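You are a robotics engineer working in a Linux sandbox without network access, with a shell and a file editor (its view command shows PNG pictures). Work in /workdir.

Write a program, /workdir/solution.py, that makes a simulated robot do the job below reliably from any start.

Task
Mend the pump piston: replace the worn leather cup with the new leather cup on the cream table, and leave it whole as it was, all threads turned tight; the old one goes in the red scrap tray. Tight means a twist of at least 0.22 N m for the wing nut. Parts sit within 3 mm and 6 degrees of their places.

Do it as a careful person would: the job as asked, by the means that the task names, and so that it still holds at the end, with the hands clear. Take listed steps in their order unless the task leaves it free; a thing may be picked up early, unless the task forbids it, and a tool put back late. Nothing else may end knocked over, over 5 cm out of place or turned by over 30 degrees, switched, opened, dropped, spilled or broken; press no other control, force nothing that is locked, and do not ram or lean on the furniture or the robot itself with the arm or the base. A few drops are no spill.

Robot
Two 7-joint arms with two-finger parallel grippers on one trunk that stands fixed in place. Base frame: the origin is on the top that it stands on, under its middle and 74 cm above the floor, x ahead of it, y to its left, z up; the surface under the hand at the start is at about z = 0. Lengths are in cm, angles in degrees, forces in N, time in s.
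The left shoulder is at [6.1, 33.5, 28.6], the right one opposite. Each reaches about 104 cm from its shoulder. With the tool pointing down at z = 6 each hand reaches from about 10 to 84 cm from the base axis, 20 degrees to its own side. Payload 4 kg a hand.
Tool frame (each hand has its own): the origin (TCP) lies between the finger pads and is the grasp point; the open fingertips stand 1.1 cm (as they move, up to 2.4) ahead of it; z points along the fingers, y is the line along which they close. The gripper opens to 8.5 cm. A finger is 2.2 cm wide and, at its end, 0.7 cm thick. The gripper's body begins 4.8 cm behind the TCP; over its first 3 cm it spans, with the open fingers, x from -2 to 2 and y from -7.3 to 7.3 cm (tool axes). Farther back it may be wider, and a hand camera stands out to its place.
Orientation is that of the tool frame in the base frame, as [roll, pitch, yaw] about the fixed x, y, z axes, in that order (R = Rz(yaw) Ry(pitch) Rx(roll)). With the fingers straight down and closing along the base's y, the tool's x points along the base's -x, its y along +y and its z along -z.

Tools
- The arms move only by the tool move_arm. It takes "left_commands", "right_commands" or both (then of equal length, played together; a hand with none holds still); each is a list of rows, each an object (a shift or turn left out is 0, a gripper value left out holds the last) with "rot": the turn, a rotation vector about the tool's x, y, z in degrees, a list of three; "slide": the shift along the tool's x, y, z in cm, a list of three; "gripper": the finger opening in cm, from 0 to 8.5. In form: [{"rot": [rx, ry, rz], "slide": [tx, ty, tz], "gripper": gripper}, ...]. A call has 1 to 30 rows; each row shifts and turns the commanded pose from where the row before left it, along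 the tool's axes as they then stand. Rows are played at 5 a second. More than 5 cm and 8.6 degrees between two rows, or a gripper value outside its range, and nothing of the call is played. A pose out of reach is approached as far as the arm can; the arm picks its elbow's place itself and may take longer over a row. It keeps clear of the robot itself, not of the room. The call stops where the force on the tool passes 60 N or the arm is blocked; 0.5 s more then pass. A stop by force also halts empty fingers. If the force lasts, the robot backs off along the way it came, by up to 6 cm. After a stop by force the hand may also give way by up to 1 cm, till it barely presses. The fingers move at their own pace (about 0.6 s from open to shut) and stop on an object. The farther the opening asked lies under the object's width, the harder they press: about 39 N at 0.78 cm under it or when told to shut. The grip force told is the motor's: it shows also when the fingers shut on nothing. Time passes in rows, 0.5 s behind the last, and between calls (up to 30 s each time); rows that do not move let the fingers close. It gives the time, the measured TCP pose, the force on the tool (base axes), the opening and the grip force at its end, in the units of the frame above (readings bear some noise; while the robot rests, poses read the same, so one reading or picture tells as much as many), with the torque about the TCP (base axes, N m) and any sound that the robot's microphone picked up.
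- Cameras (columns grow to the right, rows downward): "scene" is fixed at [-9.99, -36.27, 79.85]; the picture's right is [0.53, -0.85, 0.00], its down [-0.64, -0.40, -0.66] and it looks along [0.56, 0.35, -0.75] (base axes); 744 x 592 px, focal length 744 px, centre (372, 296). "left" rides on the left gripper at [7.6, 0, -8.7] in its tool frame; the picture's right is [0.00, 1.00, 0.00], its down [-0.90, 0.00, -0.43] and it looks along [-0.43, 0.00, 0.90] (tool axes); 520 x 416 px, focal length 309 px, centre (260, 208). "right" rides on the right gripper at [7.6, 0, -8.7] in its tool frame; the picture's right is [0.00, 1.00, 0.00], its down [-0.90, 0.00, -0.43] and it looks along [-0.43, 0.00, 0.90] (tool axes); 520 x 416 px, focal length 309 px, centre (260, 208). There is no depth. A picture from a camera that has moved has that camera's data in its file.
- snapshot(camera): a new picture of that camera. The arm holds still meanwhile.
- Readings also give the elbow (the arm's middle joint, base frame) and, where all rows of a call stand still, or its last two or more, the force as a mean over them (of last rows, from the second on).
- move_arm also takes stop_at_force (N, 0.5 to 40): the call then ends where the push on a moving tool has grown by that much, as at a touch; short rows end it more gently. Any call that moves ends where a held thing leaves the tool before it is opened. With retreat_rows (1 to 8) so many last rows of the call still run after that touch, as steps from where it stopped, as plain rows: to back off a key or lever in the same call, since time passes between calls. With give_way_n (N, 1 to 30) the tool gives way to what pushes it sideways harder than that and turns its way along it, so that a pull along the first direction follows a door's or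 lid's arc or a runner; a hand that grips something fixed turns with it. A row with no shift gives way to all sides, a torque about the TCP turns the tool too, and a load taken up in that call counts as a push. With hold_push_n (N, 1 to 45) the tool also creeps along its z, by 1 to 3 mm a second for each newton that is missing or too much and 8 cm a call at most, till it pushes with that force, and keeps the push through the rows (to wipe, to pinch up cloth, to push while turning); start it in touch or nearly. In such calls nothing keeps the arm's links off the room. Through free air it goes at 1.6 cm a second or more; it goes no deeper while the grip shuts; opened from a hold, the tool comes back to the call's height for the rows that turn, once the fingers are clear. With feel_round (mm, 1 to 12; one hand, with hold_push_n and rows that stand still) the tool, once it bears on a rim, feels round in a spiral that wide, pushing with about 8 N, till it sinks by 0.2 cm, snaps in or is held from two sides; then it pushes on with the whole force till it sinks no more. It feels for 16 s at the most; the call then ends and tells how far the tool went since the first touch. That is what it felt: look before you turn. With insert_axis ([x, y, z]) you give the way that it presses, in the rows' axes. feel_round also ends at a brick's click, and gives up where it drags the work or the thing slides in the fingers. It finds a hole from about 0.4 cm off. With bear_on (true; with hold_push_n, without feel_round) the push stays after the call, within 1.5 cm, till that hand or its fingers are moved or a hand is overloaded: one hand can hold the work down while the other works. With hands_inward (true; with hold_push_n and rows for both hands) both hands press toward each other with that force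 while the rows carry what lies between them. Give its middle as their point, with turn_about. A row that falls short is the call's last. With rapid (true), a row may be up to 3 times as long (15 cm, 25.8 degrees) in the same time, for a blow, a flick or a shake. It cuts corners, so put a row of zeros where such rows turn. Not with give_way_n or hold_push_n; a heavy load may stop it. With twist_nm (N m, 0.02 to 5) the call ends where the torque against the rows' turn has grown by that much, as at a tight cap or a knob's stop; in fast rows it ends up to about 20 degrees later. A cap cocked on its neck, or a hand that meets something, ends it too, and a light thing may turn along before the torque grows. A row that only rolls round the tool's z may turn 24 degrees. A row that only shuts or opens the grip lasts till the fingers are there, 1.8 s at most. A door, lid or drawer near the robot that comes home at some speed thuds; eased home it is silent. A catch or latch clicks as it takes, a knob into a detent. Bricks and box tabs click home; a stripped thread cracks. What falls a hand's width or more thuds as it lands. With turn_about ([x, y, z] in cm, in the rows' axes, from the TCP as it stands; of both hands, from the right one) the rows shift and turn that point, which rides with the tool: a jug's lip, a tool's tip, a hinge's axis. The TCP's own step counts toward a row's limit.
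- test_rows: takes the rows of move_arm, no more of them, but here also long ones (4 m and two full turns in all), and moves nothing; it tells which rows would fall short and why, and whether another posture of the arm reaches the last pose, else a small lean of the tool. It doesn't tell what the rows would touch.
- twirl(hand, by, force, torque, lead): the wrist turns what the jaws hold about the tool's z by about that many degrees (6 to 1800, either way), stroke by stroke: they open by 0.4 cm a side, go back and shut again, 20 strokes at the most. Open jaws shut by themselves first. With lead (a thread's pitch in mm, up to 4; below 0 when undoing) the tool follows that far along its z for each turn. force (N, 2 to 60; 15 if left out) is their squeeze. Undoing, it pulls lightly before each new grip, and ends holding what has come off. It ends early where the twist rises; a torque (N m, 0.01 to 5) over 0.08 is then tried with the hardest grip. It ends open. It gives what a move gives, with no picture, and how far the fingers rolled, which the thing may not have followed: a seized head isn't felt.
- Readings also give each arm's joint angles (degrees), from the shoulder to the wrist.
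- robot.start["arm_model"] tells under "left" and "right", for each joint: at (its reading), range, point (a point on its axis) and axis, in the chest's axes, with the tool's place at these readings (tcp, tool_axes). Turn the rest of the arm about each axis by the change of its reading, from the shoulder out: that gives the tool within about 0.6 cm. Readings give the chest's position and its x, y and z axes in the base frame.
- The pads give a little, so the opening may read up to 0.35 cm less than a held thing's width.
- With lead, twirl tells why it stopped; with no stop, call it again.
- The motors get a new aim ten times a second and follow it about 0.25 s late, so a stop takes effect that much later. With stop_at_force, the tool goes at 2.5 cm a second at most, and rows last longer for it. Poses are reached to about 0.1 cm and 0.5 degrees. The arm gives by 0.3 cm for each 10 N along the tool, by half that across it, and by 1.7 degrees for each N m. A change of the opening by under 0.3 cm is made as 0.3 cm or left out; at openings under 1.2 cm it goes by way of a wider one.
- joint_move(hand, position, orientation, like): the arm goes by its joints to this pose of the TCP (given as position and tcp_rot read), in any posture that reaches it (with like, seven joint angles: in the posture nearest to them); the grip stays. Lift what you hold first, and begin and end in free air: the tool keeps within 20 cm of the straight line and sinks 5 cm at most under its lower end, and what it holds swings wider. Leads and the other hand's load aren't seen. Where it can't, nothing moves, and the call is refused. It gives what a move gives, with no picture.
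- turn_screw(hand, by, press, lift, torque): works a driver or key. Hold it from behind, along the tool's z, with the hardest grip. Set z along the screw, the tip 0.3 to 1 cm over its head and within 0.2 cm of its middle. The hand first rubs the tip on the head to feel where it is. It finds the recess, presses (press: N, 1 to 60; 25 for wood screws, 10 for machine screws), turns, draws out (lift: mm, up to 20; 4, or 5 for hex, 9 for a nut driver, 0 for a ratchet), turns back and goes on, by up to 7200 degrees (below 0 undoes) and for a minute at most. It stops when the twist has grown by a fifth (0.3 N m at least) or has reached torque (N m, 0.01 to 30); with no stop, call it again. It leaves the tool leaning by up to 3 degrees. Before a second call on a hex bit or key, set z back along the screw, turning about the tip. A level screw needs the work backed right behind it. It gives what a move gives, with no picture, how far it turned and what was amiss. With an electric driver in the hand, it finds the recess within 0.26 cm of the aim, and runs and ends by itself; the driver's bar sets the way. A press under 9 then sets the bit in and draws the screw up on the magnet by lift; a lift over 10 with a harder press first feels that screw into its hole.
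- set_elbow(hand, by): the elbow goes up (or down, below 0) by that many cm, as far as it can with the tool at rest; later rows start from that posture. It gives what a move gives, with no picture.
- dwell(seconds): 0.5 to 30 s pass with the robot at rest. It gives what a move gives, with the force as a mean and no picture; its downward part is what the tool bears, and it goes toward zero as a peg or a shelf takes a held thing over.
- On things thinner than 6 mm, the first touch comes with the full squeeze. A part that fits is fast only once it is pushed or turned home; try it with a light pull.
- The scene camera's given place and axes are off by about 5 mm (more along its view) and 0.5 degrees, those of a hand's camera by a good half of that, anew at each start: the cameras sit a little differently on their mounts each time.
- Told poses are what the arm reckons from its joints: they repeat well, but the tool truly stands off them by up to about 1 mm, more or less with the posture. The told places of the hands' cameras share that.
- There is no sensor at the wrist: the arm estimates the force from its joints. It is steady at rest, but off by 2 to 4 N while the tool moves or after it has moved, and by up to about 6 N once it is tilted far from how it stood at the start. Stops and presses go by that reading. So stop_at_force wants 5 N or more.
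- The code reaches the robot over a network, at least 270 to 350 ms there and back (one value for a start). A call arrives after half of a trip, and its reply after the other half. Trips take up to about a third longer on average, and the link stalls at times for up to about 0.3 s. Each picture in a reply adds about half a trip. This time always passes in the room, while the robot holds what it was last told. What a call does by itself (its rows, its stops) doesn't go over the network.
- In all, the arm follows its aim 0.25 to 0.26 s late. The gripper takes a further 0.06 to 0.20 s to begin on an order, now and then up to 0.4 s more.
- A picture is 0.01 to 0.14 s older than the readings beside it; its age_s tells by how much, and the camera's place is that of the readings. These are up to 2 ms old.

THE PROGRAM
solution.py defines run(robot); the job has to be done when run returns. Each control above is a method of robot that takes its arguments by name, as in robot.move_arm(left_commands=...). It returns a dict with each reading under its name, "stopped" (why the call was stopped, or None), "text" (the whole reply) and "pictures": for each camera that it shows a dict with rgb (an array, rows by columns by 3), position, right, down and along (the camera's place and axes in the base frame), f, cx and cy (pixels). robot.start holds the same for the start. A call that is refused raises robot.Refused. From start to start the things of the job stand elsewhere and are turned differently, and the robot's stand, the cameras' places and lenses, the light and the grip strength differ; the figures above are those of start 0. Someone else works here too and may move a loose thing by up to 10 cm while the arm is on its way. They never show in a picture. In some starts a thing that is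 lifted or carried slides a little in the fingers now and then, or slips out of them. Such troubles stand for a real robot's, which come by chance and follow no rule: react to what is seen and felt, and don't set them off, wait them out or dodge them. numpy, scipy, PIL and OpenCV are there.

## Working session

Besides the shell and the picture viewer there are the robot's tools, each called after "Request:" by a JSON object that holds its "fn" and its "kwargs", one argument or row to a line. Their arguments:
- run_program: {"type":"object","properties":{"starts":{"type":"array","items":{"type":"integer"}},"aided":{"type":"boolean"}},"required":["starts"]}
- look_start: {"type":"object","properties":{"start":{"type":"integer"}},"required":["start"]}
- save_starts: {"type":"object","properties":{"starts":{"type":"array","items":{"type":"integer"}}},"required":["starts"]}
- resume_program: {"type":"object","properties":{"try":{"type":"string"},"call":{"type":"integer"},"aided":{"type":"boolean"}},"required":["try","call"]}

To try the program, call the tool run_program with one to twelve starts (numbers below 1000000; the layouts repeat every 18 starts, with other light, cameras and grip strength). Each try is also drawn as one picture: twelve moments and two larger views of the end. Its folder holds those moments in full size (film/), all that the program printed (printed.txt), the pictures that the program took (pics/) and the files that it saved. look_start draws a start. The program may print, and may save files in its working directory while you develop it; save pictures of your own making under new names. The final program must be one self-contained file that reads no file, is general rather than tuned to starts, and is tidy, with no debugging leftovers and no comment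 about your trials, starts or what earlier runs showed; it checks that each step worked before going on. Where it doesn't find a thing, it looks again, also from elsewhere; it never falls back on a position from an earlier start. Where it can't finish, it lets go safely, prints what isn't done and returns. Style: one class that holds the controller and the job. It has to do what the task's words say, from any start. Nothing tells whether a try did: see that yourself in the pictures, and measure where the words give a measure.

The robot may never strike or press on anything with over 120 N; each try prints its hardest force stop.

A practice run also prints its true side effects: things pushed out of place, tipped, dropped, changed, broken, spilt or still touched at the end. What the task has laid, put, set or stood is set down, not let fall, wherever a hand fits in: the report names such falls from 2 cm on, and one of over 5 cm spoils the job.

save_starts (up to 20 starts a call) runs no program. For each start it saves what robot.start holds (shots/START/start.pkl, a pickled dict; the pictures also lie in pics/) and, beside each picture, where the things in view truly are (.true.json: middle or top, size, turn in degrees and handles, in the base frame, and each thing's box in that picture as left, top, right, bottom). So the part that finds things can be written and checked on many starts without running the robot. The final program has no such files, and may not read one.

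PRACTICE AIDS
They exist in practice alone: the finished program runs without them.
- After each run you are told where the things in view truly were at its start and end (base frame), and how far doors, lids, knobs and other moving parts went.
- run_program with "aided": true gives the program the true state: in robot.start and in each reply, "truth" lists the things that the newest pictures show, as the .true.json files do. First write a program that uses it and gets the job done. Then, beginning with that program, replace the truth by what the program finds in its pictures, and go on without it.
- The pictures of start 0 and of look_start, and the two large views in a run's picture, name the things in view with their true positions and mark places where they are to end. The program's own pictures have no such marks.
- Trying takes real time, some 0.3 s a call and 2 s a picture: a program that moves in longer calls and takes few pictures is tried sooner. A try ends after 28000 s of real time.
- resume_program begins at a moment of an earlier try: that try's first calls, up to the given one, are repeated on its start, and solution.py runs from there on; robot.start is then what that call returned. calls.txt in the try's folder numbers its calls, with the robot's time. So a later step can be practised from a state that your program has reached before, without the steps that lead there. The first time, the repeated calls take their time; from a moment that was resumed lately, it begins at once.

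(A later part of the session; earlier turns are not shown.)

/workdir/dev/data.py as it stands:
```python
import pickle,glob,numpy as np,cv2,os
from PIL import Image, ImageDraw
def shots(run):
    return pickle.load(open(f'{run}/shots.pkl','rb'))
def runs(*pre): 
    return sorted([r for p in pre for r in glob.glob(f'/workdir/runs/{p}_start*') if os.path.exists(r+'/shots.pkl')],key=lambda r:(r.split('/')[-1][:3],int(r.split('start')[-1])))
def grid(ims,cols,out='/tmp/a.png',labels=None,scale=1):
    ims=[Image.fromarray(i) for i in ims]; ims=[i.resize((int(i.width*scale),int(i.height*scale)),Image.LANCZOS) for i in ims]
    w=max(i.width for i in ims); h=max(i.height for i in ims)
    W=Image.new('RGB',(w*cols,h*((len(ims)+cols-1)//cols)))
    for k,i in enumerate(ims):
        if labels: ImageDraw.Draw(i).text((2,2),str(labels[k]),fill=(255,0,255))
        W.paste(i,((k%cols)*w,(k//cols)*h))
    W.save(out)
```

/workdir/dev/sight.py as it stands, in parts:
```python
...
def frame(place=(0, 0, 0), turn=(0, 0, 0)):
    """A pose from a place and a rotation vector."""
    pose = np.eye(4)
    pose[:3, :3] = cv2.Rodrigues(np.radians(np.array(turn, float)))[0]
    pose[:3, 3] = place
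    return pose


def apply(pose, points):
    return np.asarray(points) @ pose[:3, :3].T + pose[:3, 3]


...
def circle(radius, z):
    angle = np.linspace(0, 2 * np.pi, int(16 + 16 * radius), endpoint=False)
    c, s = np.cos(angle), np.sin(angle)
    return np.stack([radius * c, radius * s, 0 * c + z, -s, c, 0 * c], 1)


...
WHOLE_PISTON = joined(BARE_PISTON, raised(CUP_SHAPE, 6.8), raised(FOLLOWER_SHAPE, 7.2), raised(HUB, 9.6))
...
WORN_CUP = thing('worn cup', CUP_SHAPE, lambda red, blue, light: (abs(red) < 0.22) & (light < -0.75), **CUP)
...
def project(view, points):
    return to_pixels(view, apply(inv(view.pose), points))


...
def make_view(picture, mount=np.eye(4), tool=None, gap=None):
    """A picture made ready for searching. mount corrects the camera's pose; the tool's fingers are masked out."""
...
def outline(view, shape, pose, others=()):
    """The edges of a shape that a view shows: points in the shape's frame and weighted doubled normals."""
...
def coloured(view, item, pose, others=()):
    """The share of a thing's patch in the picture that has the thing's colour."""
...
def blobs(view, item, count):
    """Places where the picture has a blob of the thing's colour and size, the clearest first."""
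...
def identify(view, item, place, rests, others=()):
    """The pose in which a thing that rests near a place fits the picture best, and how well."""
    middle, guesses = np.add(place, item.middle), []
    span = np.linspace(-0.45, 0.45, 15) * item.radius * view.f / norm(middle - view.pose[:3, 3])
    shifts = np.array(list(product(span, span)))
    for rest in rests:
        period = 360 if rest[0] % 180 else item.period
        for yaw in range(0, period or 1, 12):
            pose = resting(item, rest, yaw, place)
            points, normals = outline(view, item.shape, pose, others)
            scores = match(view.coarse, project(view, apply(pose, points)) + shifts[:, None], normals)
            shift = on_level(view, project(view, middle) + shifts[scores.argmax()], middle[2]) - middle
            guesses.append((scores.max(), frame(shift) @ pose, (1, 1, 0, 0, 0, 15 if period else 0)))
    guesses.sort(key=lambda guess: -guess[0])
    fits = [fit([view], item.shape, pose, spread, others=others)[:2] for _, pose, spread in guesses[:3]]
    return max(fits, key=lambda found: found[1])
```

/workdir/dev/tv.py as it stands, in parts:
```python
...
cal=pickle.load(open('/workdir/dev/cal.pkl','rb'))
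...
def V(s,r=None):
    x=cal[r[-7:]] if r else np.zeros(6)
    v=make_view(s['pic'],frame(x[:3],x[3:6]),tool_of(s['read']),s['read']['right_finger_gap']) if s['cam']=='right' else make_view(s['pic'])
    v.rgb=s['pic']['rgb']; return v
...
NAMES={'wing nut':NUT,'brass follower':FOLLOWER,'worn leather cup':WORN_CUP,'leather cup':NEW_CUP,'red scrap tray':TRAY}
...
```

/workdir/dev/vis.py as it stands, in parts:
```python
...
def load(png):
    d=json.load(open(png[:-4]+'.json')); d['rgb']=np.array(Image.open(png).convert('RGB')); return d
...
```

View /tmp/a.png

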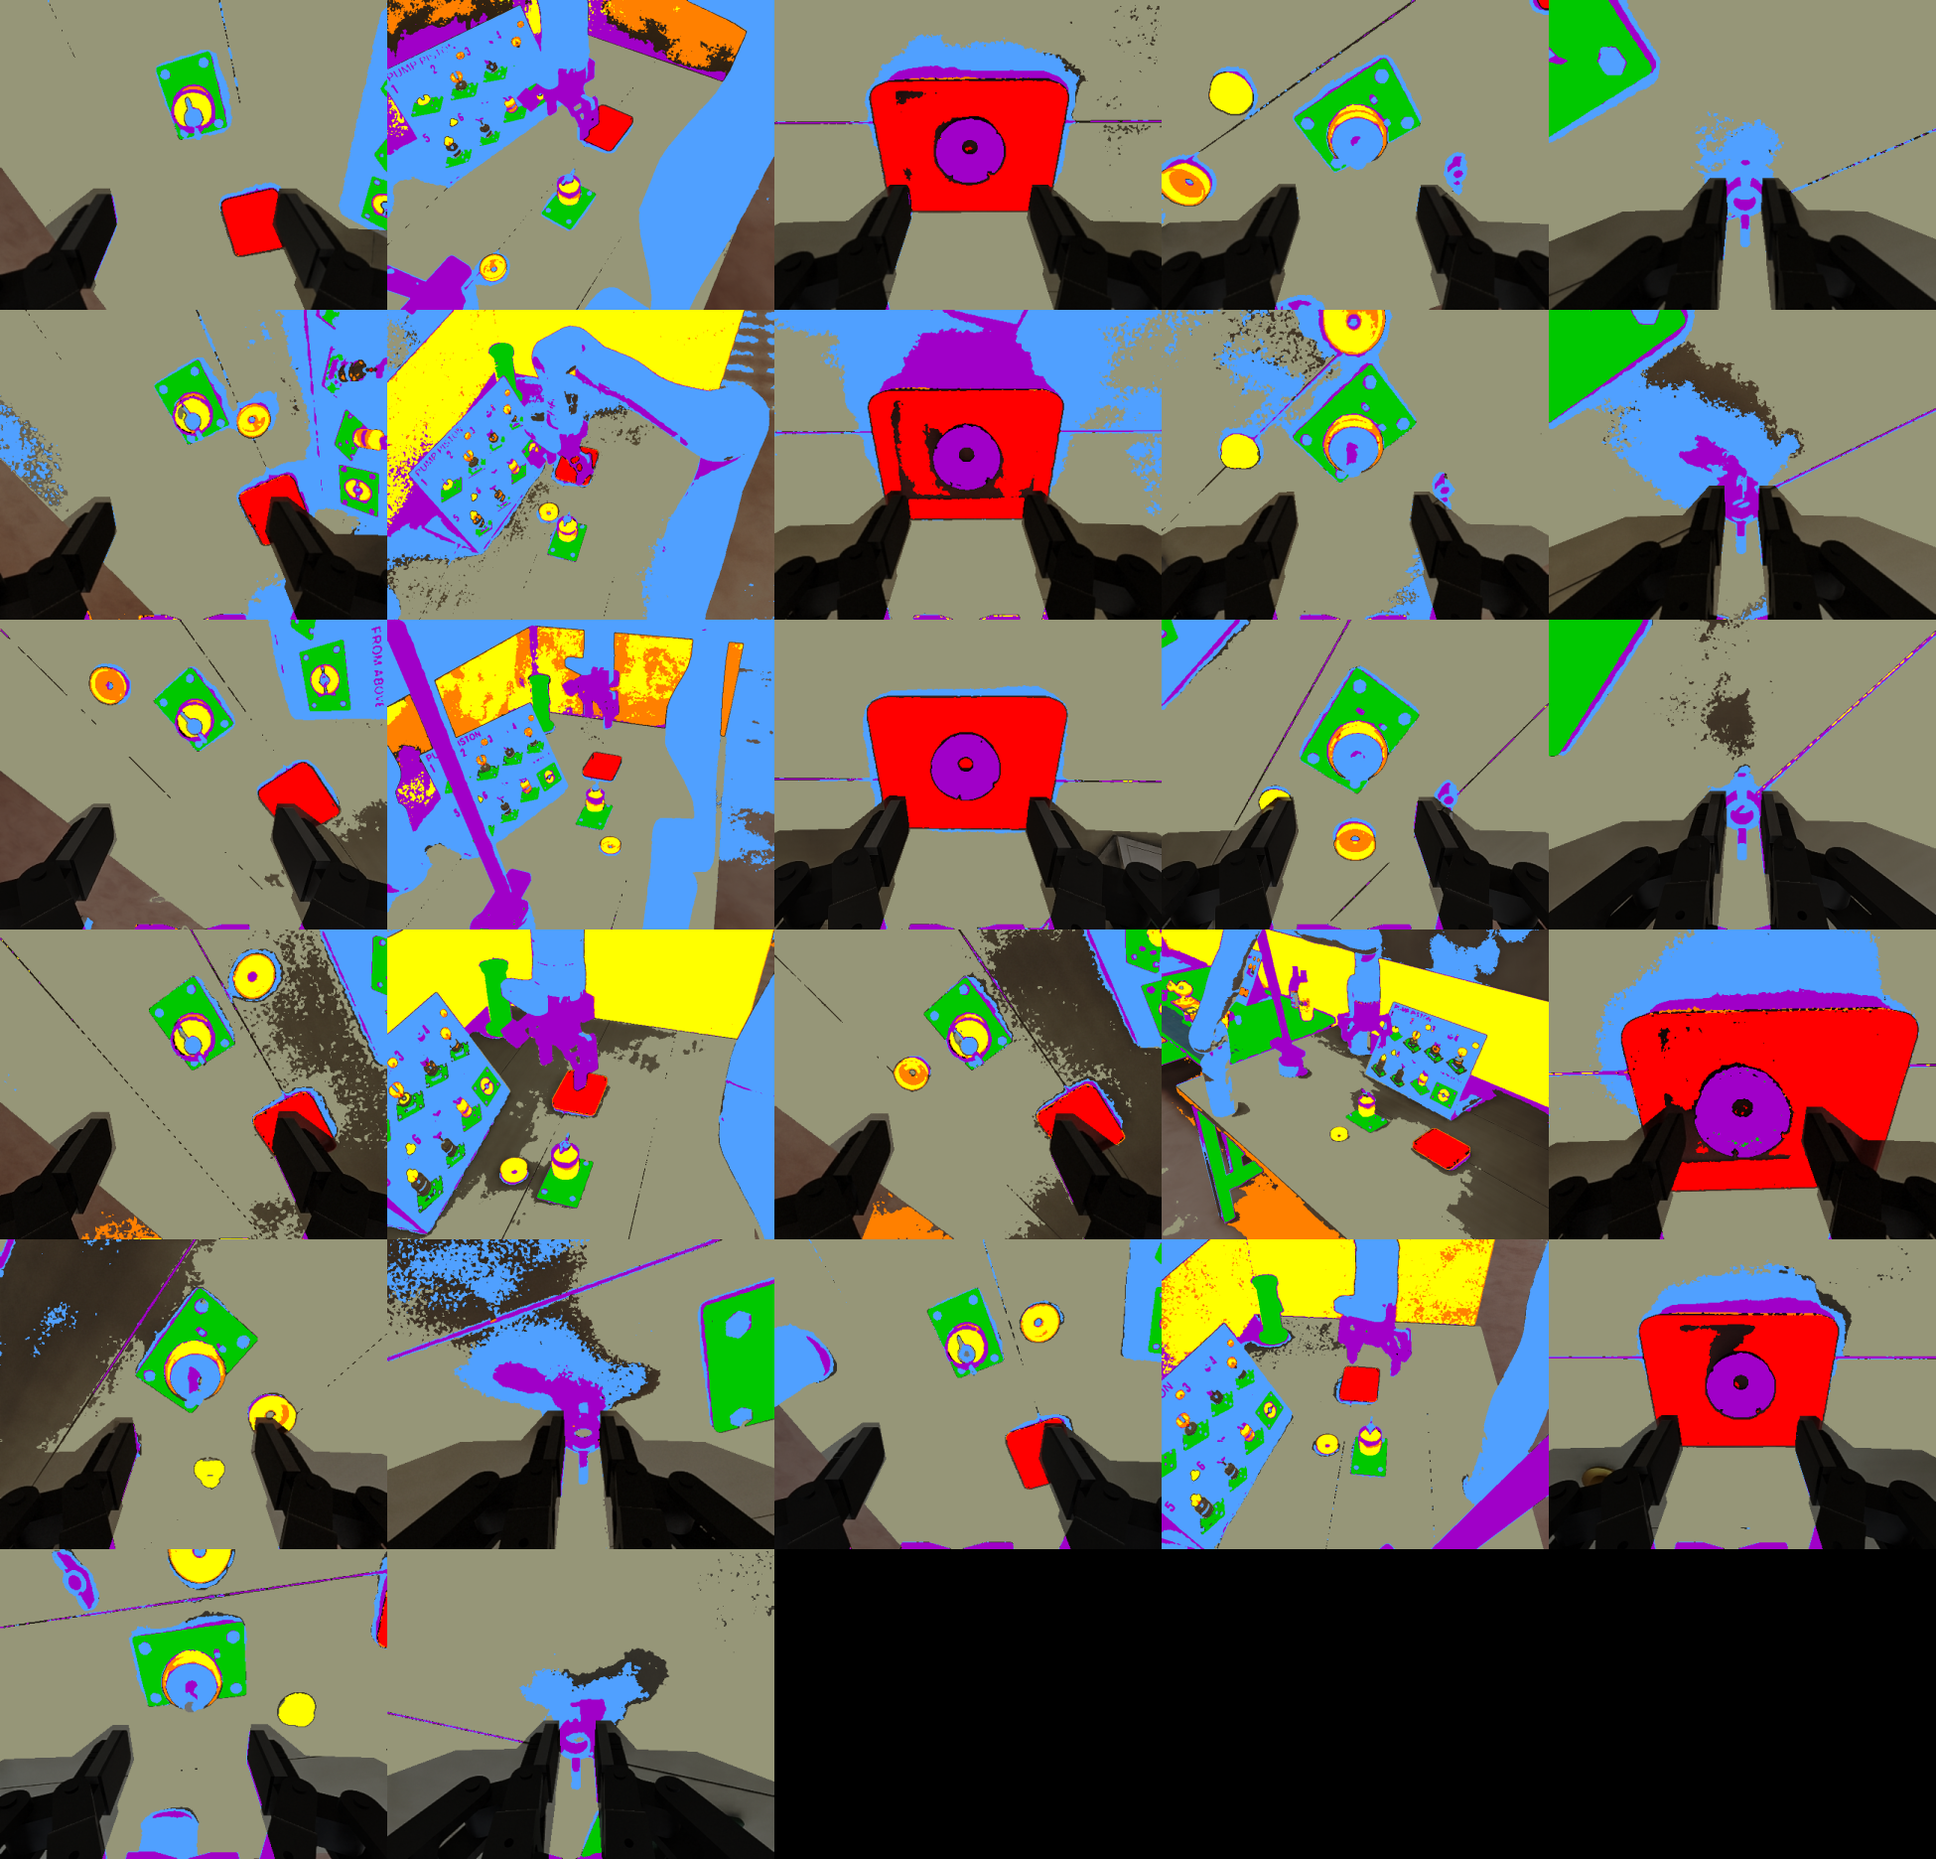

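```bash
cd /workdir && cat > /tmp/g.py <<'E'
import sys; sys.path.insert(0,'dev')
from tv import *
for i in range(18):
    st=pickle.load(open(f'shots/{i}/start.pkl','rb')); T=json.load(open(f'shots/{i}/pics/000_scene.true.json'))['things']
    v=make_view(st['pictures']['scene']); nut=[t for t in T if t['name']=='wing nut'][0]
    out=[]; t0=time.time()
    for item,tt in ((PISTON,nut),(TRAY,([t for t in T if t['name']=='red scrap tray']+[None])[0]),(NEW_CUP,([t for t in T if t['name']=='leather cup' and t['centre'][2]<2]+[None])[0])):
        res=[]
        for b in blobs(v,item,4):
            pose,sc=identify(v,item,np.array([*b,0]),item.rests[:1])
            err=norm(pose[:2,3]-tt['centre'][:2]) if tt else 99
            res.append(f"{'*' if err<2 else ''}{sc:.2f}/{coloured(v,item,pose):.2f}"+(f"(e{err:.1f},b{norm(b-tt['centre'][:2]):.1f})" if err<5 else ''))
        out.append(item.name[:5]+' '+' '.join(res))
    print(i,' | '.join(out),round(time.time()-t0,1),flush=True)
E
time python /tmp/g.py
```

```text
0 pisto 0.11/0.88 *0.46/0.51(e1.4,b4.0) 0.12/0.26 0.13/0.21 | scrap *0.49/0.89(e1.5,b1.8) | new c *0.58/0.91(e1.5,b1.6) 0.13/0.27 0.32/0.42 0.14/0.23 3.1
1 pisto *0.42/0.50(e0.6,b2.9) 0.08/0.40 0.10/0.19 0.10/0.17 | scrap 0.59/0.90 | new c *0.53/0.88(e0.6,b0.5) 0.05/0.89 0.07/0.77 0.30/0.74 3.0
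2 pisto *0.46/0.50(e0.9,b3.0) 0.11/0.21 0.12/0.23 0.12/0.23 | scrap 0.57/0.89 | new c *0.52/0.89(e1.0,b1.6) 0.36/0.60 0.08/0.30 0.12/0.93 2.9
3 pisto *0.46/0.48(e0.4,b3.0) 0.07/0.21 0.12/0.33 0.14/0.26 | scrap *0.58/0.94(e0.2,b0.7) | new c *0.55/0.87(e0.5,b1.2) 0.23/0.41 0.12/0.31 0.26/0.65 3.0
4 pisto 0.41/0.46(e3.3,b0.7) 0.09/0.21 0.09/0.24 0.10/0.20 | scrap 0.50/0.91(e4.2,b4.0) | new c 0.55/0.88(e2.8,b3.3) 0.28/0.47 0.23/0.40 0.13/0.27 2.9
5 pisto 0.09/0.50 *0.45/0.59(e0.7,b2.5) 0.11/0.34 0.14/0.17 | scrap *0.45/0.93(e0.9,b1.1) | new c *0.48/0.86(e0.7,b1.2) 0.15/0.32 0.17/0.43 0.23/0.29 3.3
6 pisto 0.10/0.74 *0.45/0.49(e1.0,b3.5) 0.11/0.15 0.05/0.22 | scrap *0.52/0.90(e1.2,b1.1) | new c *0.61/0.88(e1.1,b1.0) 0.16/0.33 0.09/0.42 0.25/0.48 3.0
7 pisto 0.09/0.45 *0.46/0.50(e0.8,b3.6) 0.11/0.23 0.13/0.14 | scrap 0.53/0.90 | new c *0.60/0.88(e0.8,b0.5) 0.15/0.44 0.11/0.37 0.11/0.35 2.9
8 pisto 0.07/0.19 *0.37/0.41(e0.8,b3.2) 0.12/0.69 0.02/0.37 | scrap 0.54/0.87 | new c *0.55/0.88(e0.9,b0.6) 0.30/0.73 0.29/0.47 0.17/0.79 2.8
9 pisto 0.11/0.76 *0.43/0.47(e1.1,b3.6) 0.09/0.24 0.12/0.15 | scrap 0.46/0.88 | new c *0.55/0.87(e0.9,b0.6) 0.31/0.41 0.09/0.33 0.13/0.30 2.8
10 pisto *0.47/0.51(e0.5,b3.5) 0.13/0.22 0.08/0.15 0.12/0.17 | scrap *0.50/0.90(e0.6,b0.5) | new c *0.54/0.88(e0.5,b0.5) 0.22/0.36 0.36/0.48 0.13/0.35 2.5
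11 pisto *0.43/0.52(e0.3,b3.2) 0.12/0.16 0.08/0.16 0.09/0.27 | scrap *0.52/0.89(e0.5,b0.2) | new c *0.57/0.87(e0.2,b0.4) 0.09/0.37 0.28/0.47 0.22/0.51 2.9
12 pisto *0.44/0.52(e1.0,b1.9) 0.09/0.26 0.10/0.38 0.12/0.16 | scrap *0.51/0.95(e1.4,b1.7) | new c *0.41/0.78(e0.7,b1.2) 0.32/0.46 0.09/0.33 0.08/0.70 2.8
13 pisto 0.09/0.51 *0.43/0.58(e0.7,b2.7) 0.15/0.18 0.12/0.30 | scrap *0.70/0.95(e0.9,b0.5) | new c *0.57/0.88(e0.8,b1.0) 0.14/0.34 0.17/0.43 0.24/0.33 2.8
14 pisto *0.40/0.44(e1.0,b2.5) 0.11/0.67 0.08/0.19 0.07/0.46 | scrap 0.54/0.87 | new c *0.53/0.78(e1.1,b1.9) 0.30/0.66 0.30/0.40 0.08/0.12 3.1
15 pisto *0.41/0.40(e1.1,b3.2) 0.07/0.47 0.06/0.21 0.06/0.27 | scrap 0.55/0.90 | new c *0.56/0.86(e1.1,b1.0) 0.08/0.69 0.26/0.62 0.26/0.44 2.9
16 pisto 0.12/0.84 *0.44/0.53(e0.6,b3.0) 0.11/0.26 0.14/0.20 | scrap 0.51/0.93 | new c *0.56/0.91(e0.5,b0.6) 0.12/0.34 0.13/0.20 0.35/0.44 3.2
17 pisto *0.43/0.50(e1.2,b4.3) 0.06/0.22 0.13/0.38 0.08/0.18 | scrap *0.13/0.12(e1.8,b4.3) | new c *0.56/0.88(e1.3,b1.1) 0.27/0.46 0.27/0.75 0.11/0.35 3.0
real	0m55.013s
user	0m54.219s
sys	0m0.186s
```

```bash
cd /workdir && python - <<'E'
import re
s=open('dev/sight.py').read()
s=s.replace("""    span = np.linspace(-0.45, 0.45, 15) * item.radius * view.f / norm(middle - view.pose[:3, 3])
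""","""    reach = 0.6 * item.radius * view.f / norm(middle - view.pose[:3, 3])
    span = np.arange(-reach, reach, max(2.0, reach / 10))
""")
open('dev/sight.py','w').write(s)
E
cat > /tmp/g.py <<'E'
import sys; sys.path.insert(0,'dev')
from tv import *
from multiprocessing import Pool
def job(r):
    cv2.setNumThreads(1); out=[]; sh=shots(r); t=sh[0]['truth']['wing nut']; x=cal[r[-7:]]
    pp=frame([t['centre'][0]+x[6],t['centre'][1]+x[7],0],[0,0,t['yaw']])
    for k,s in enumerate(sh):
        w=s['tag'].split()[0]
        if s['cam']!='right' or w not in('survey','bare','high','low','end','laid'): continue
        v=V(s,r)
        for n,item in NAMES.items():
            tt=s['truth'].get(n)
            if tt is None or s['held']==n: continue
            if w in('low','laid','high') and n not in s['tag'] : continue
            px=project(v,np.array(tt['centre'])); vis=tt['centre'][2]<2.5 and 15<px[0]<505 and 15<px[1]<400 and v.clear[int(px[1]),int(px[0])]>0
            res=[]; t0=time.time(); oth=[(WHOLE_PISTON,pp)]
            for j,b in enumerate(blobs(v,item,4)):
                pose,sc=identify(v,item,np.array([*b,.4 if item is WORN_CUP else 0]),item.rests[:2] if tt['tilt']>50 else item.rests[:1],oth)
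                res.append((j,sc,coloured(v,item,pose,oth),norm(apply(pose,item.middle)[:2]-tt['centre'][:2]),norm(b-tt['centre'][:2]),pose))
            out.append((r[-7:],k,s['tag'],n,vis,tt['centre'][2]<2.5,res,time.time()-t0))
    return out
if __name__=='__main__':
    with Pool(2) as p: R=sum(p.map(job,runs('011','012')),[])
    pickle.dump(R,open('/tmp/det.pkl','wb'))
E
cat > /tmp/h.py <<'E'
import pickle,numpy as np
R=pickle.load(open('/tmp/det.pkl','rb'))
for n in sorted({r[3] for r in R}):
    T=[];F=[];M=[]
    for run,k,tag,name,vis,low,res,t in R:
        if name!=n: continue
        good=[q for q in res if q[3]<.8 and low]
        if vis: 
            if good: T.append((*max(good,key=lambda q:q[1])[:5],run,k))
            else: M.append((run,k,tag,[np.round(q[1:5],2).tolist() for q in res][:2]))
        F+=[(round(q[1],2),round(q[2],2),run,k,tag) for q in res if q[3]>1.5 or not low]
    A=np.array([t[:5] for t in T]); print('==',n,len(T),'rank,score,col,err,bloberr min',np.round(A.min(0),2),'med',np.round(np.median(A,0),2),'max',np.round(A.max(0),2),'time',np.mean([r[7] for r in R if r[3]==n]).round(2))
    print('  low',[(round(float(t[1]),2),round(float(t[2]),2),t[5],t[6]) for t in sorted(T,key=lambda t:t[1])[:5]])
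    print('  missed',M); print('  false',[(float(f[0]),float(f[1]),*f[2:]) for f in sorted(F)[::-1][:6]])
E
time OMP_NUM_THREADS=1 python /tmp/g.py; python /tmp/h.py
```

```text
== brass follower 49 rank,score,col,err,bloberr min [0.   0.58 0.58 0.01 0.1 ] med [0.   0.65 0.93 0.08 0.45] max [1.   0.69 0.97 0.18 1.  ] time 0.11
  low [(0.58, 0.72, '_start8', 41), (0.6, 0.83, 'start12', 39), (0.6, 0.85, '_start2', 42), (0.6, 0.94, '_start0', 39), (0.62, 0.95, '_start8', 42)]
  missed []
  false [(0.35, 0.9, 'start11', 28, 'bare'), (0.35, 0.87, '_start1', 0, 'survey'), (0.33, 0.75, '_start2', 28, 'bare'), (0.31, 0.86, '_start7', 28, 'bare'), (0.3, 0.89, '_start7', 0, 'survey'), (0.3, 0.86, 'start11', 0, 'survey')]
== leather cup 53 rank,score,col,err,bloberr min [0.   0.52 0.86 0.03 0.1 ] med [0.   0.6  0.93 0.09 0.51] max [1.   0.72 0.95 0.3  1.28] time 0.11
  low [(0.52, 0.9, '_start9', 0), (0.52, 0.89, '_start4', 0), (0.53, 0.88, '_start5', 0), (0.54, 0.91, '_start6', 0), (0.54, 0.92, '_start9', 29)]
  missed [('_start8', 30, 'low leather cup', [[0.72, 0.92, 1.64, 1.41], [0.05, 0.34, 10.19, 10.42]])]
  false [(0.72, 0.92, '_start8', 30, 'low leather cup'), (0.52, 0.43, '_start4', 32, 'high leather cup'), (0.34, 0.51, '_start4', 29, 'high leather cup'), (0.31, 0.38, '_start0', 28, 'bare'), (0.29, 0.26, 'start12', 29, 'high leather cup'), (0.27, 0.35, 'start10', 35, 'bare')]
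== red scrap tray 11 rank,score,col,err,bloberr min [0.   0.45 0.7  0.1  0.5 ] med [0.   0.51 0.9  0.31 2.5 ] max [0.   0.6  0.94 0.43 4.3 ] time 0.42
  low [(0.45, 0.89, '_start9', 0), (0.47, 0.91, '_start4', 0), (0.5, 0.74, '_start0', 58), (0.5, 0.7, 'start13', 58), (0.51, 0.92, '_start0', 0)]
  missed [('_start4', 62, 'end', [[0.47, 0.65, 0.94, 4.0]]), ('_start9', 57, 'end', [[0.25, 0.68, 1.46, 4.12]])]
  false [(0.22, 0.32, '_start5', 59, 'end'), (0.07, 0.06, '_start3', 58, 'end')]
== wing nut 54 rank,score,col,err,bloberr min [0.   0.37 0.69 0.01 0.  ] med [0.   0.5  0.94 0.09 0.57] max [2.   0.61 1.   0.18 2.04] time 0.8
  low [(0.37, 0.72, 'start12', 28), (0.39, 0.69, 'start13', 28), (0.4, 0.9, '_start2', 28), (0.43, 0.99, '_start9', 28), (0.43, 0.95, '_start0', 28)]
  missed [('_start8', 15, 'laid wing nut', [[0.1, 0.97, 2.66, 3.04], [0.24, 0.33, 9.59, 10.12]]), ('_start8', 52, 'low wing nut', [[0.14, 0.51, 2.01, 2.06], [0.24, 0.27, 9.68, 10.59]])]
  false [(0.44, 0.51, '_start6', 17, 'low wing nut'), (0.32, 0.71, '_start6', 16, 'high wing nut'), (0.3, 0.22, 'start10', 64, 'low wing nut'), (0.29, 0.27, '_start9', 47, 'high wing nut'), (0.29, 0.24, 'start11', 52, 'low wing nut'), (0.29, 0.18, 'start10', 56, 'low wing nut')]
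== worn leather cup 19 rank,score,col,err,bloberr min [0.   0.33 0.62 0.01 0.1 ] med [0.   0.58 0.83 0.12 1.  ] max [0.   0.64 0.9  0.31 1.6 ] time 0.14
  low [(0.33, 0.82, '_start4', 27), (0.55, 0.84, '_start0', 27), (0.55, 0.69, '_start0', 58), (0.56, 0.63, 'start13', 58), (0.56, 0.67, '_start7', 57)]
  missed []
  false [(0.61, 0.05, '_start7', 28, 'bare'), (0.29, 0.13, '_start0', 28, 'bare'), (0.28, 0.12, '_start1', 28, 'bare'), (0.27, 0.19, '_start0', 28, 'bare'), (0.26, 0.31, '_start1', 58, 'end'), (0.25, 0.46, 'start11', 0, 'survey')]
real	1m3.830s
user	1m56.844s
sys	0m0.709s
```

```bash
cd /workdir && cat > /tmp/g2.py <<'E'
import sys; sys.path.insert(0,'dev')
from tv import *
R=pickle.load(open('/tmp/det.pkl','rb')); ims=[]
for run,k,n in [('_start6',17,'wing nut'),('_start6',16,'wing nut'),('_start8',52,'wing nut'),('_start8',15,'wing nut'),('_start4',27,'worn leather cup'),('_start4',32,'leather cup'),('_start9',57,'red scrap tray'),('start12',28,'wing nut')]:
    r=[x for x in runs('011','012') if x.endswith(run)][0]; s=shots(r)[k]; v=V(s,r); im=v.rgb.copy()
    for q in [x for x in R if x[:2]==(run,k) and x[3]==n][0][6]:
        pts=project(v,apply(q[5],outline(v,NAMES[n].shape,q[5])[0]))
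        for p in pts.astype(int): cv2.circle(im,tuple(map(int,p)),0,(0,255,255),-1)
        if len(pts): cv2.putText(im,f'{q[1]:.2f}',tuple(map(int,pts.max(0))),0,.5,(0,0,255),1)
    ims.append(im)
grid(ims,4,scale=.92)
E
python /tmp/g2.py
```

```text
(no output)
```

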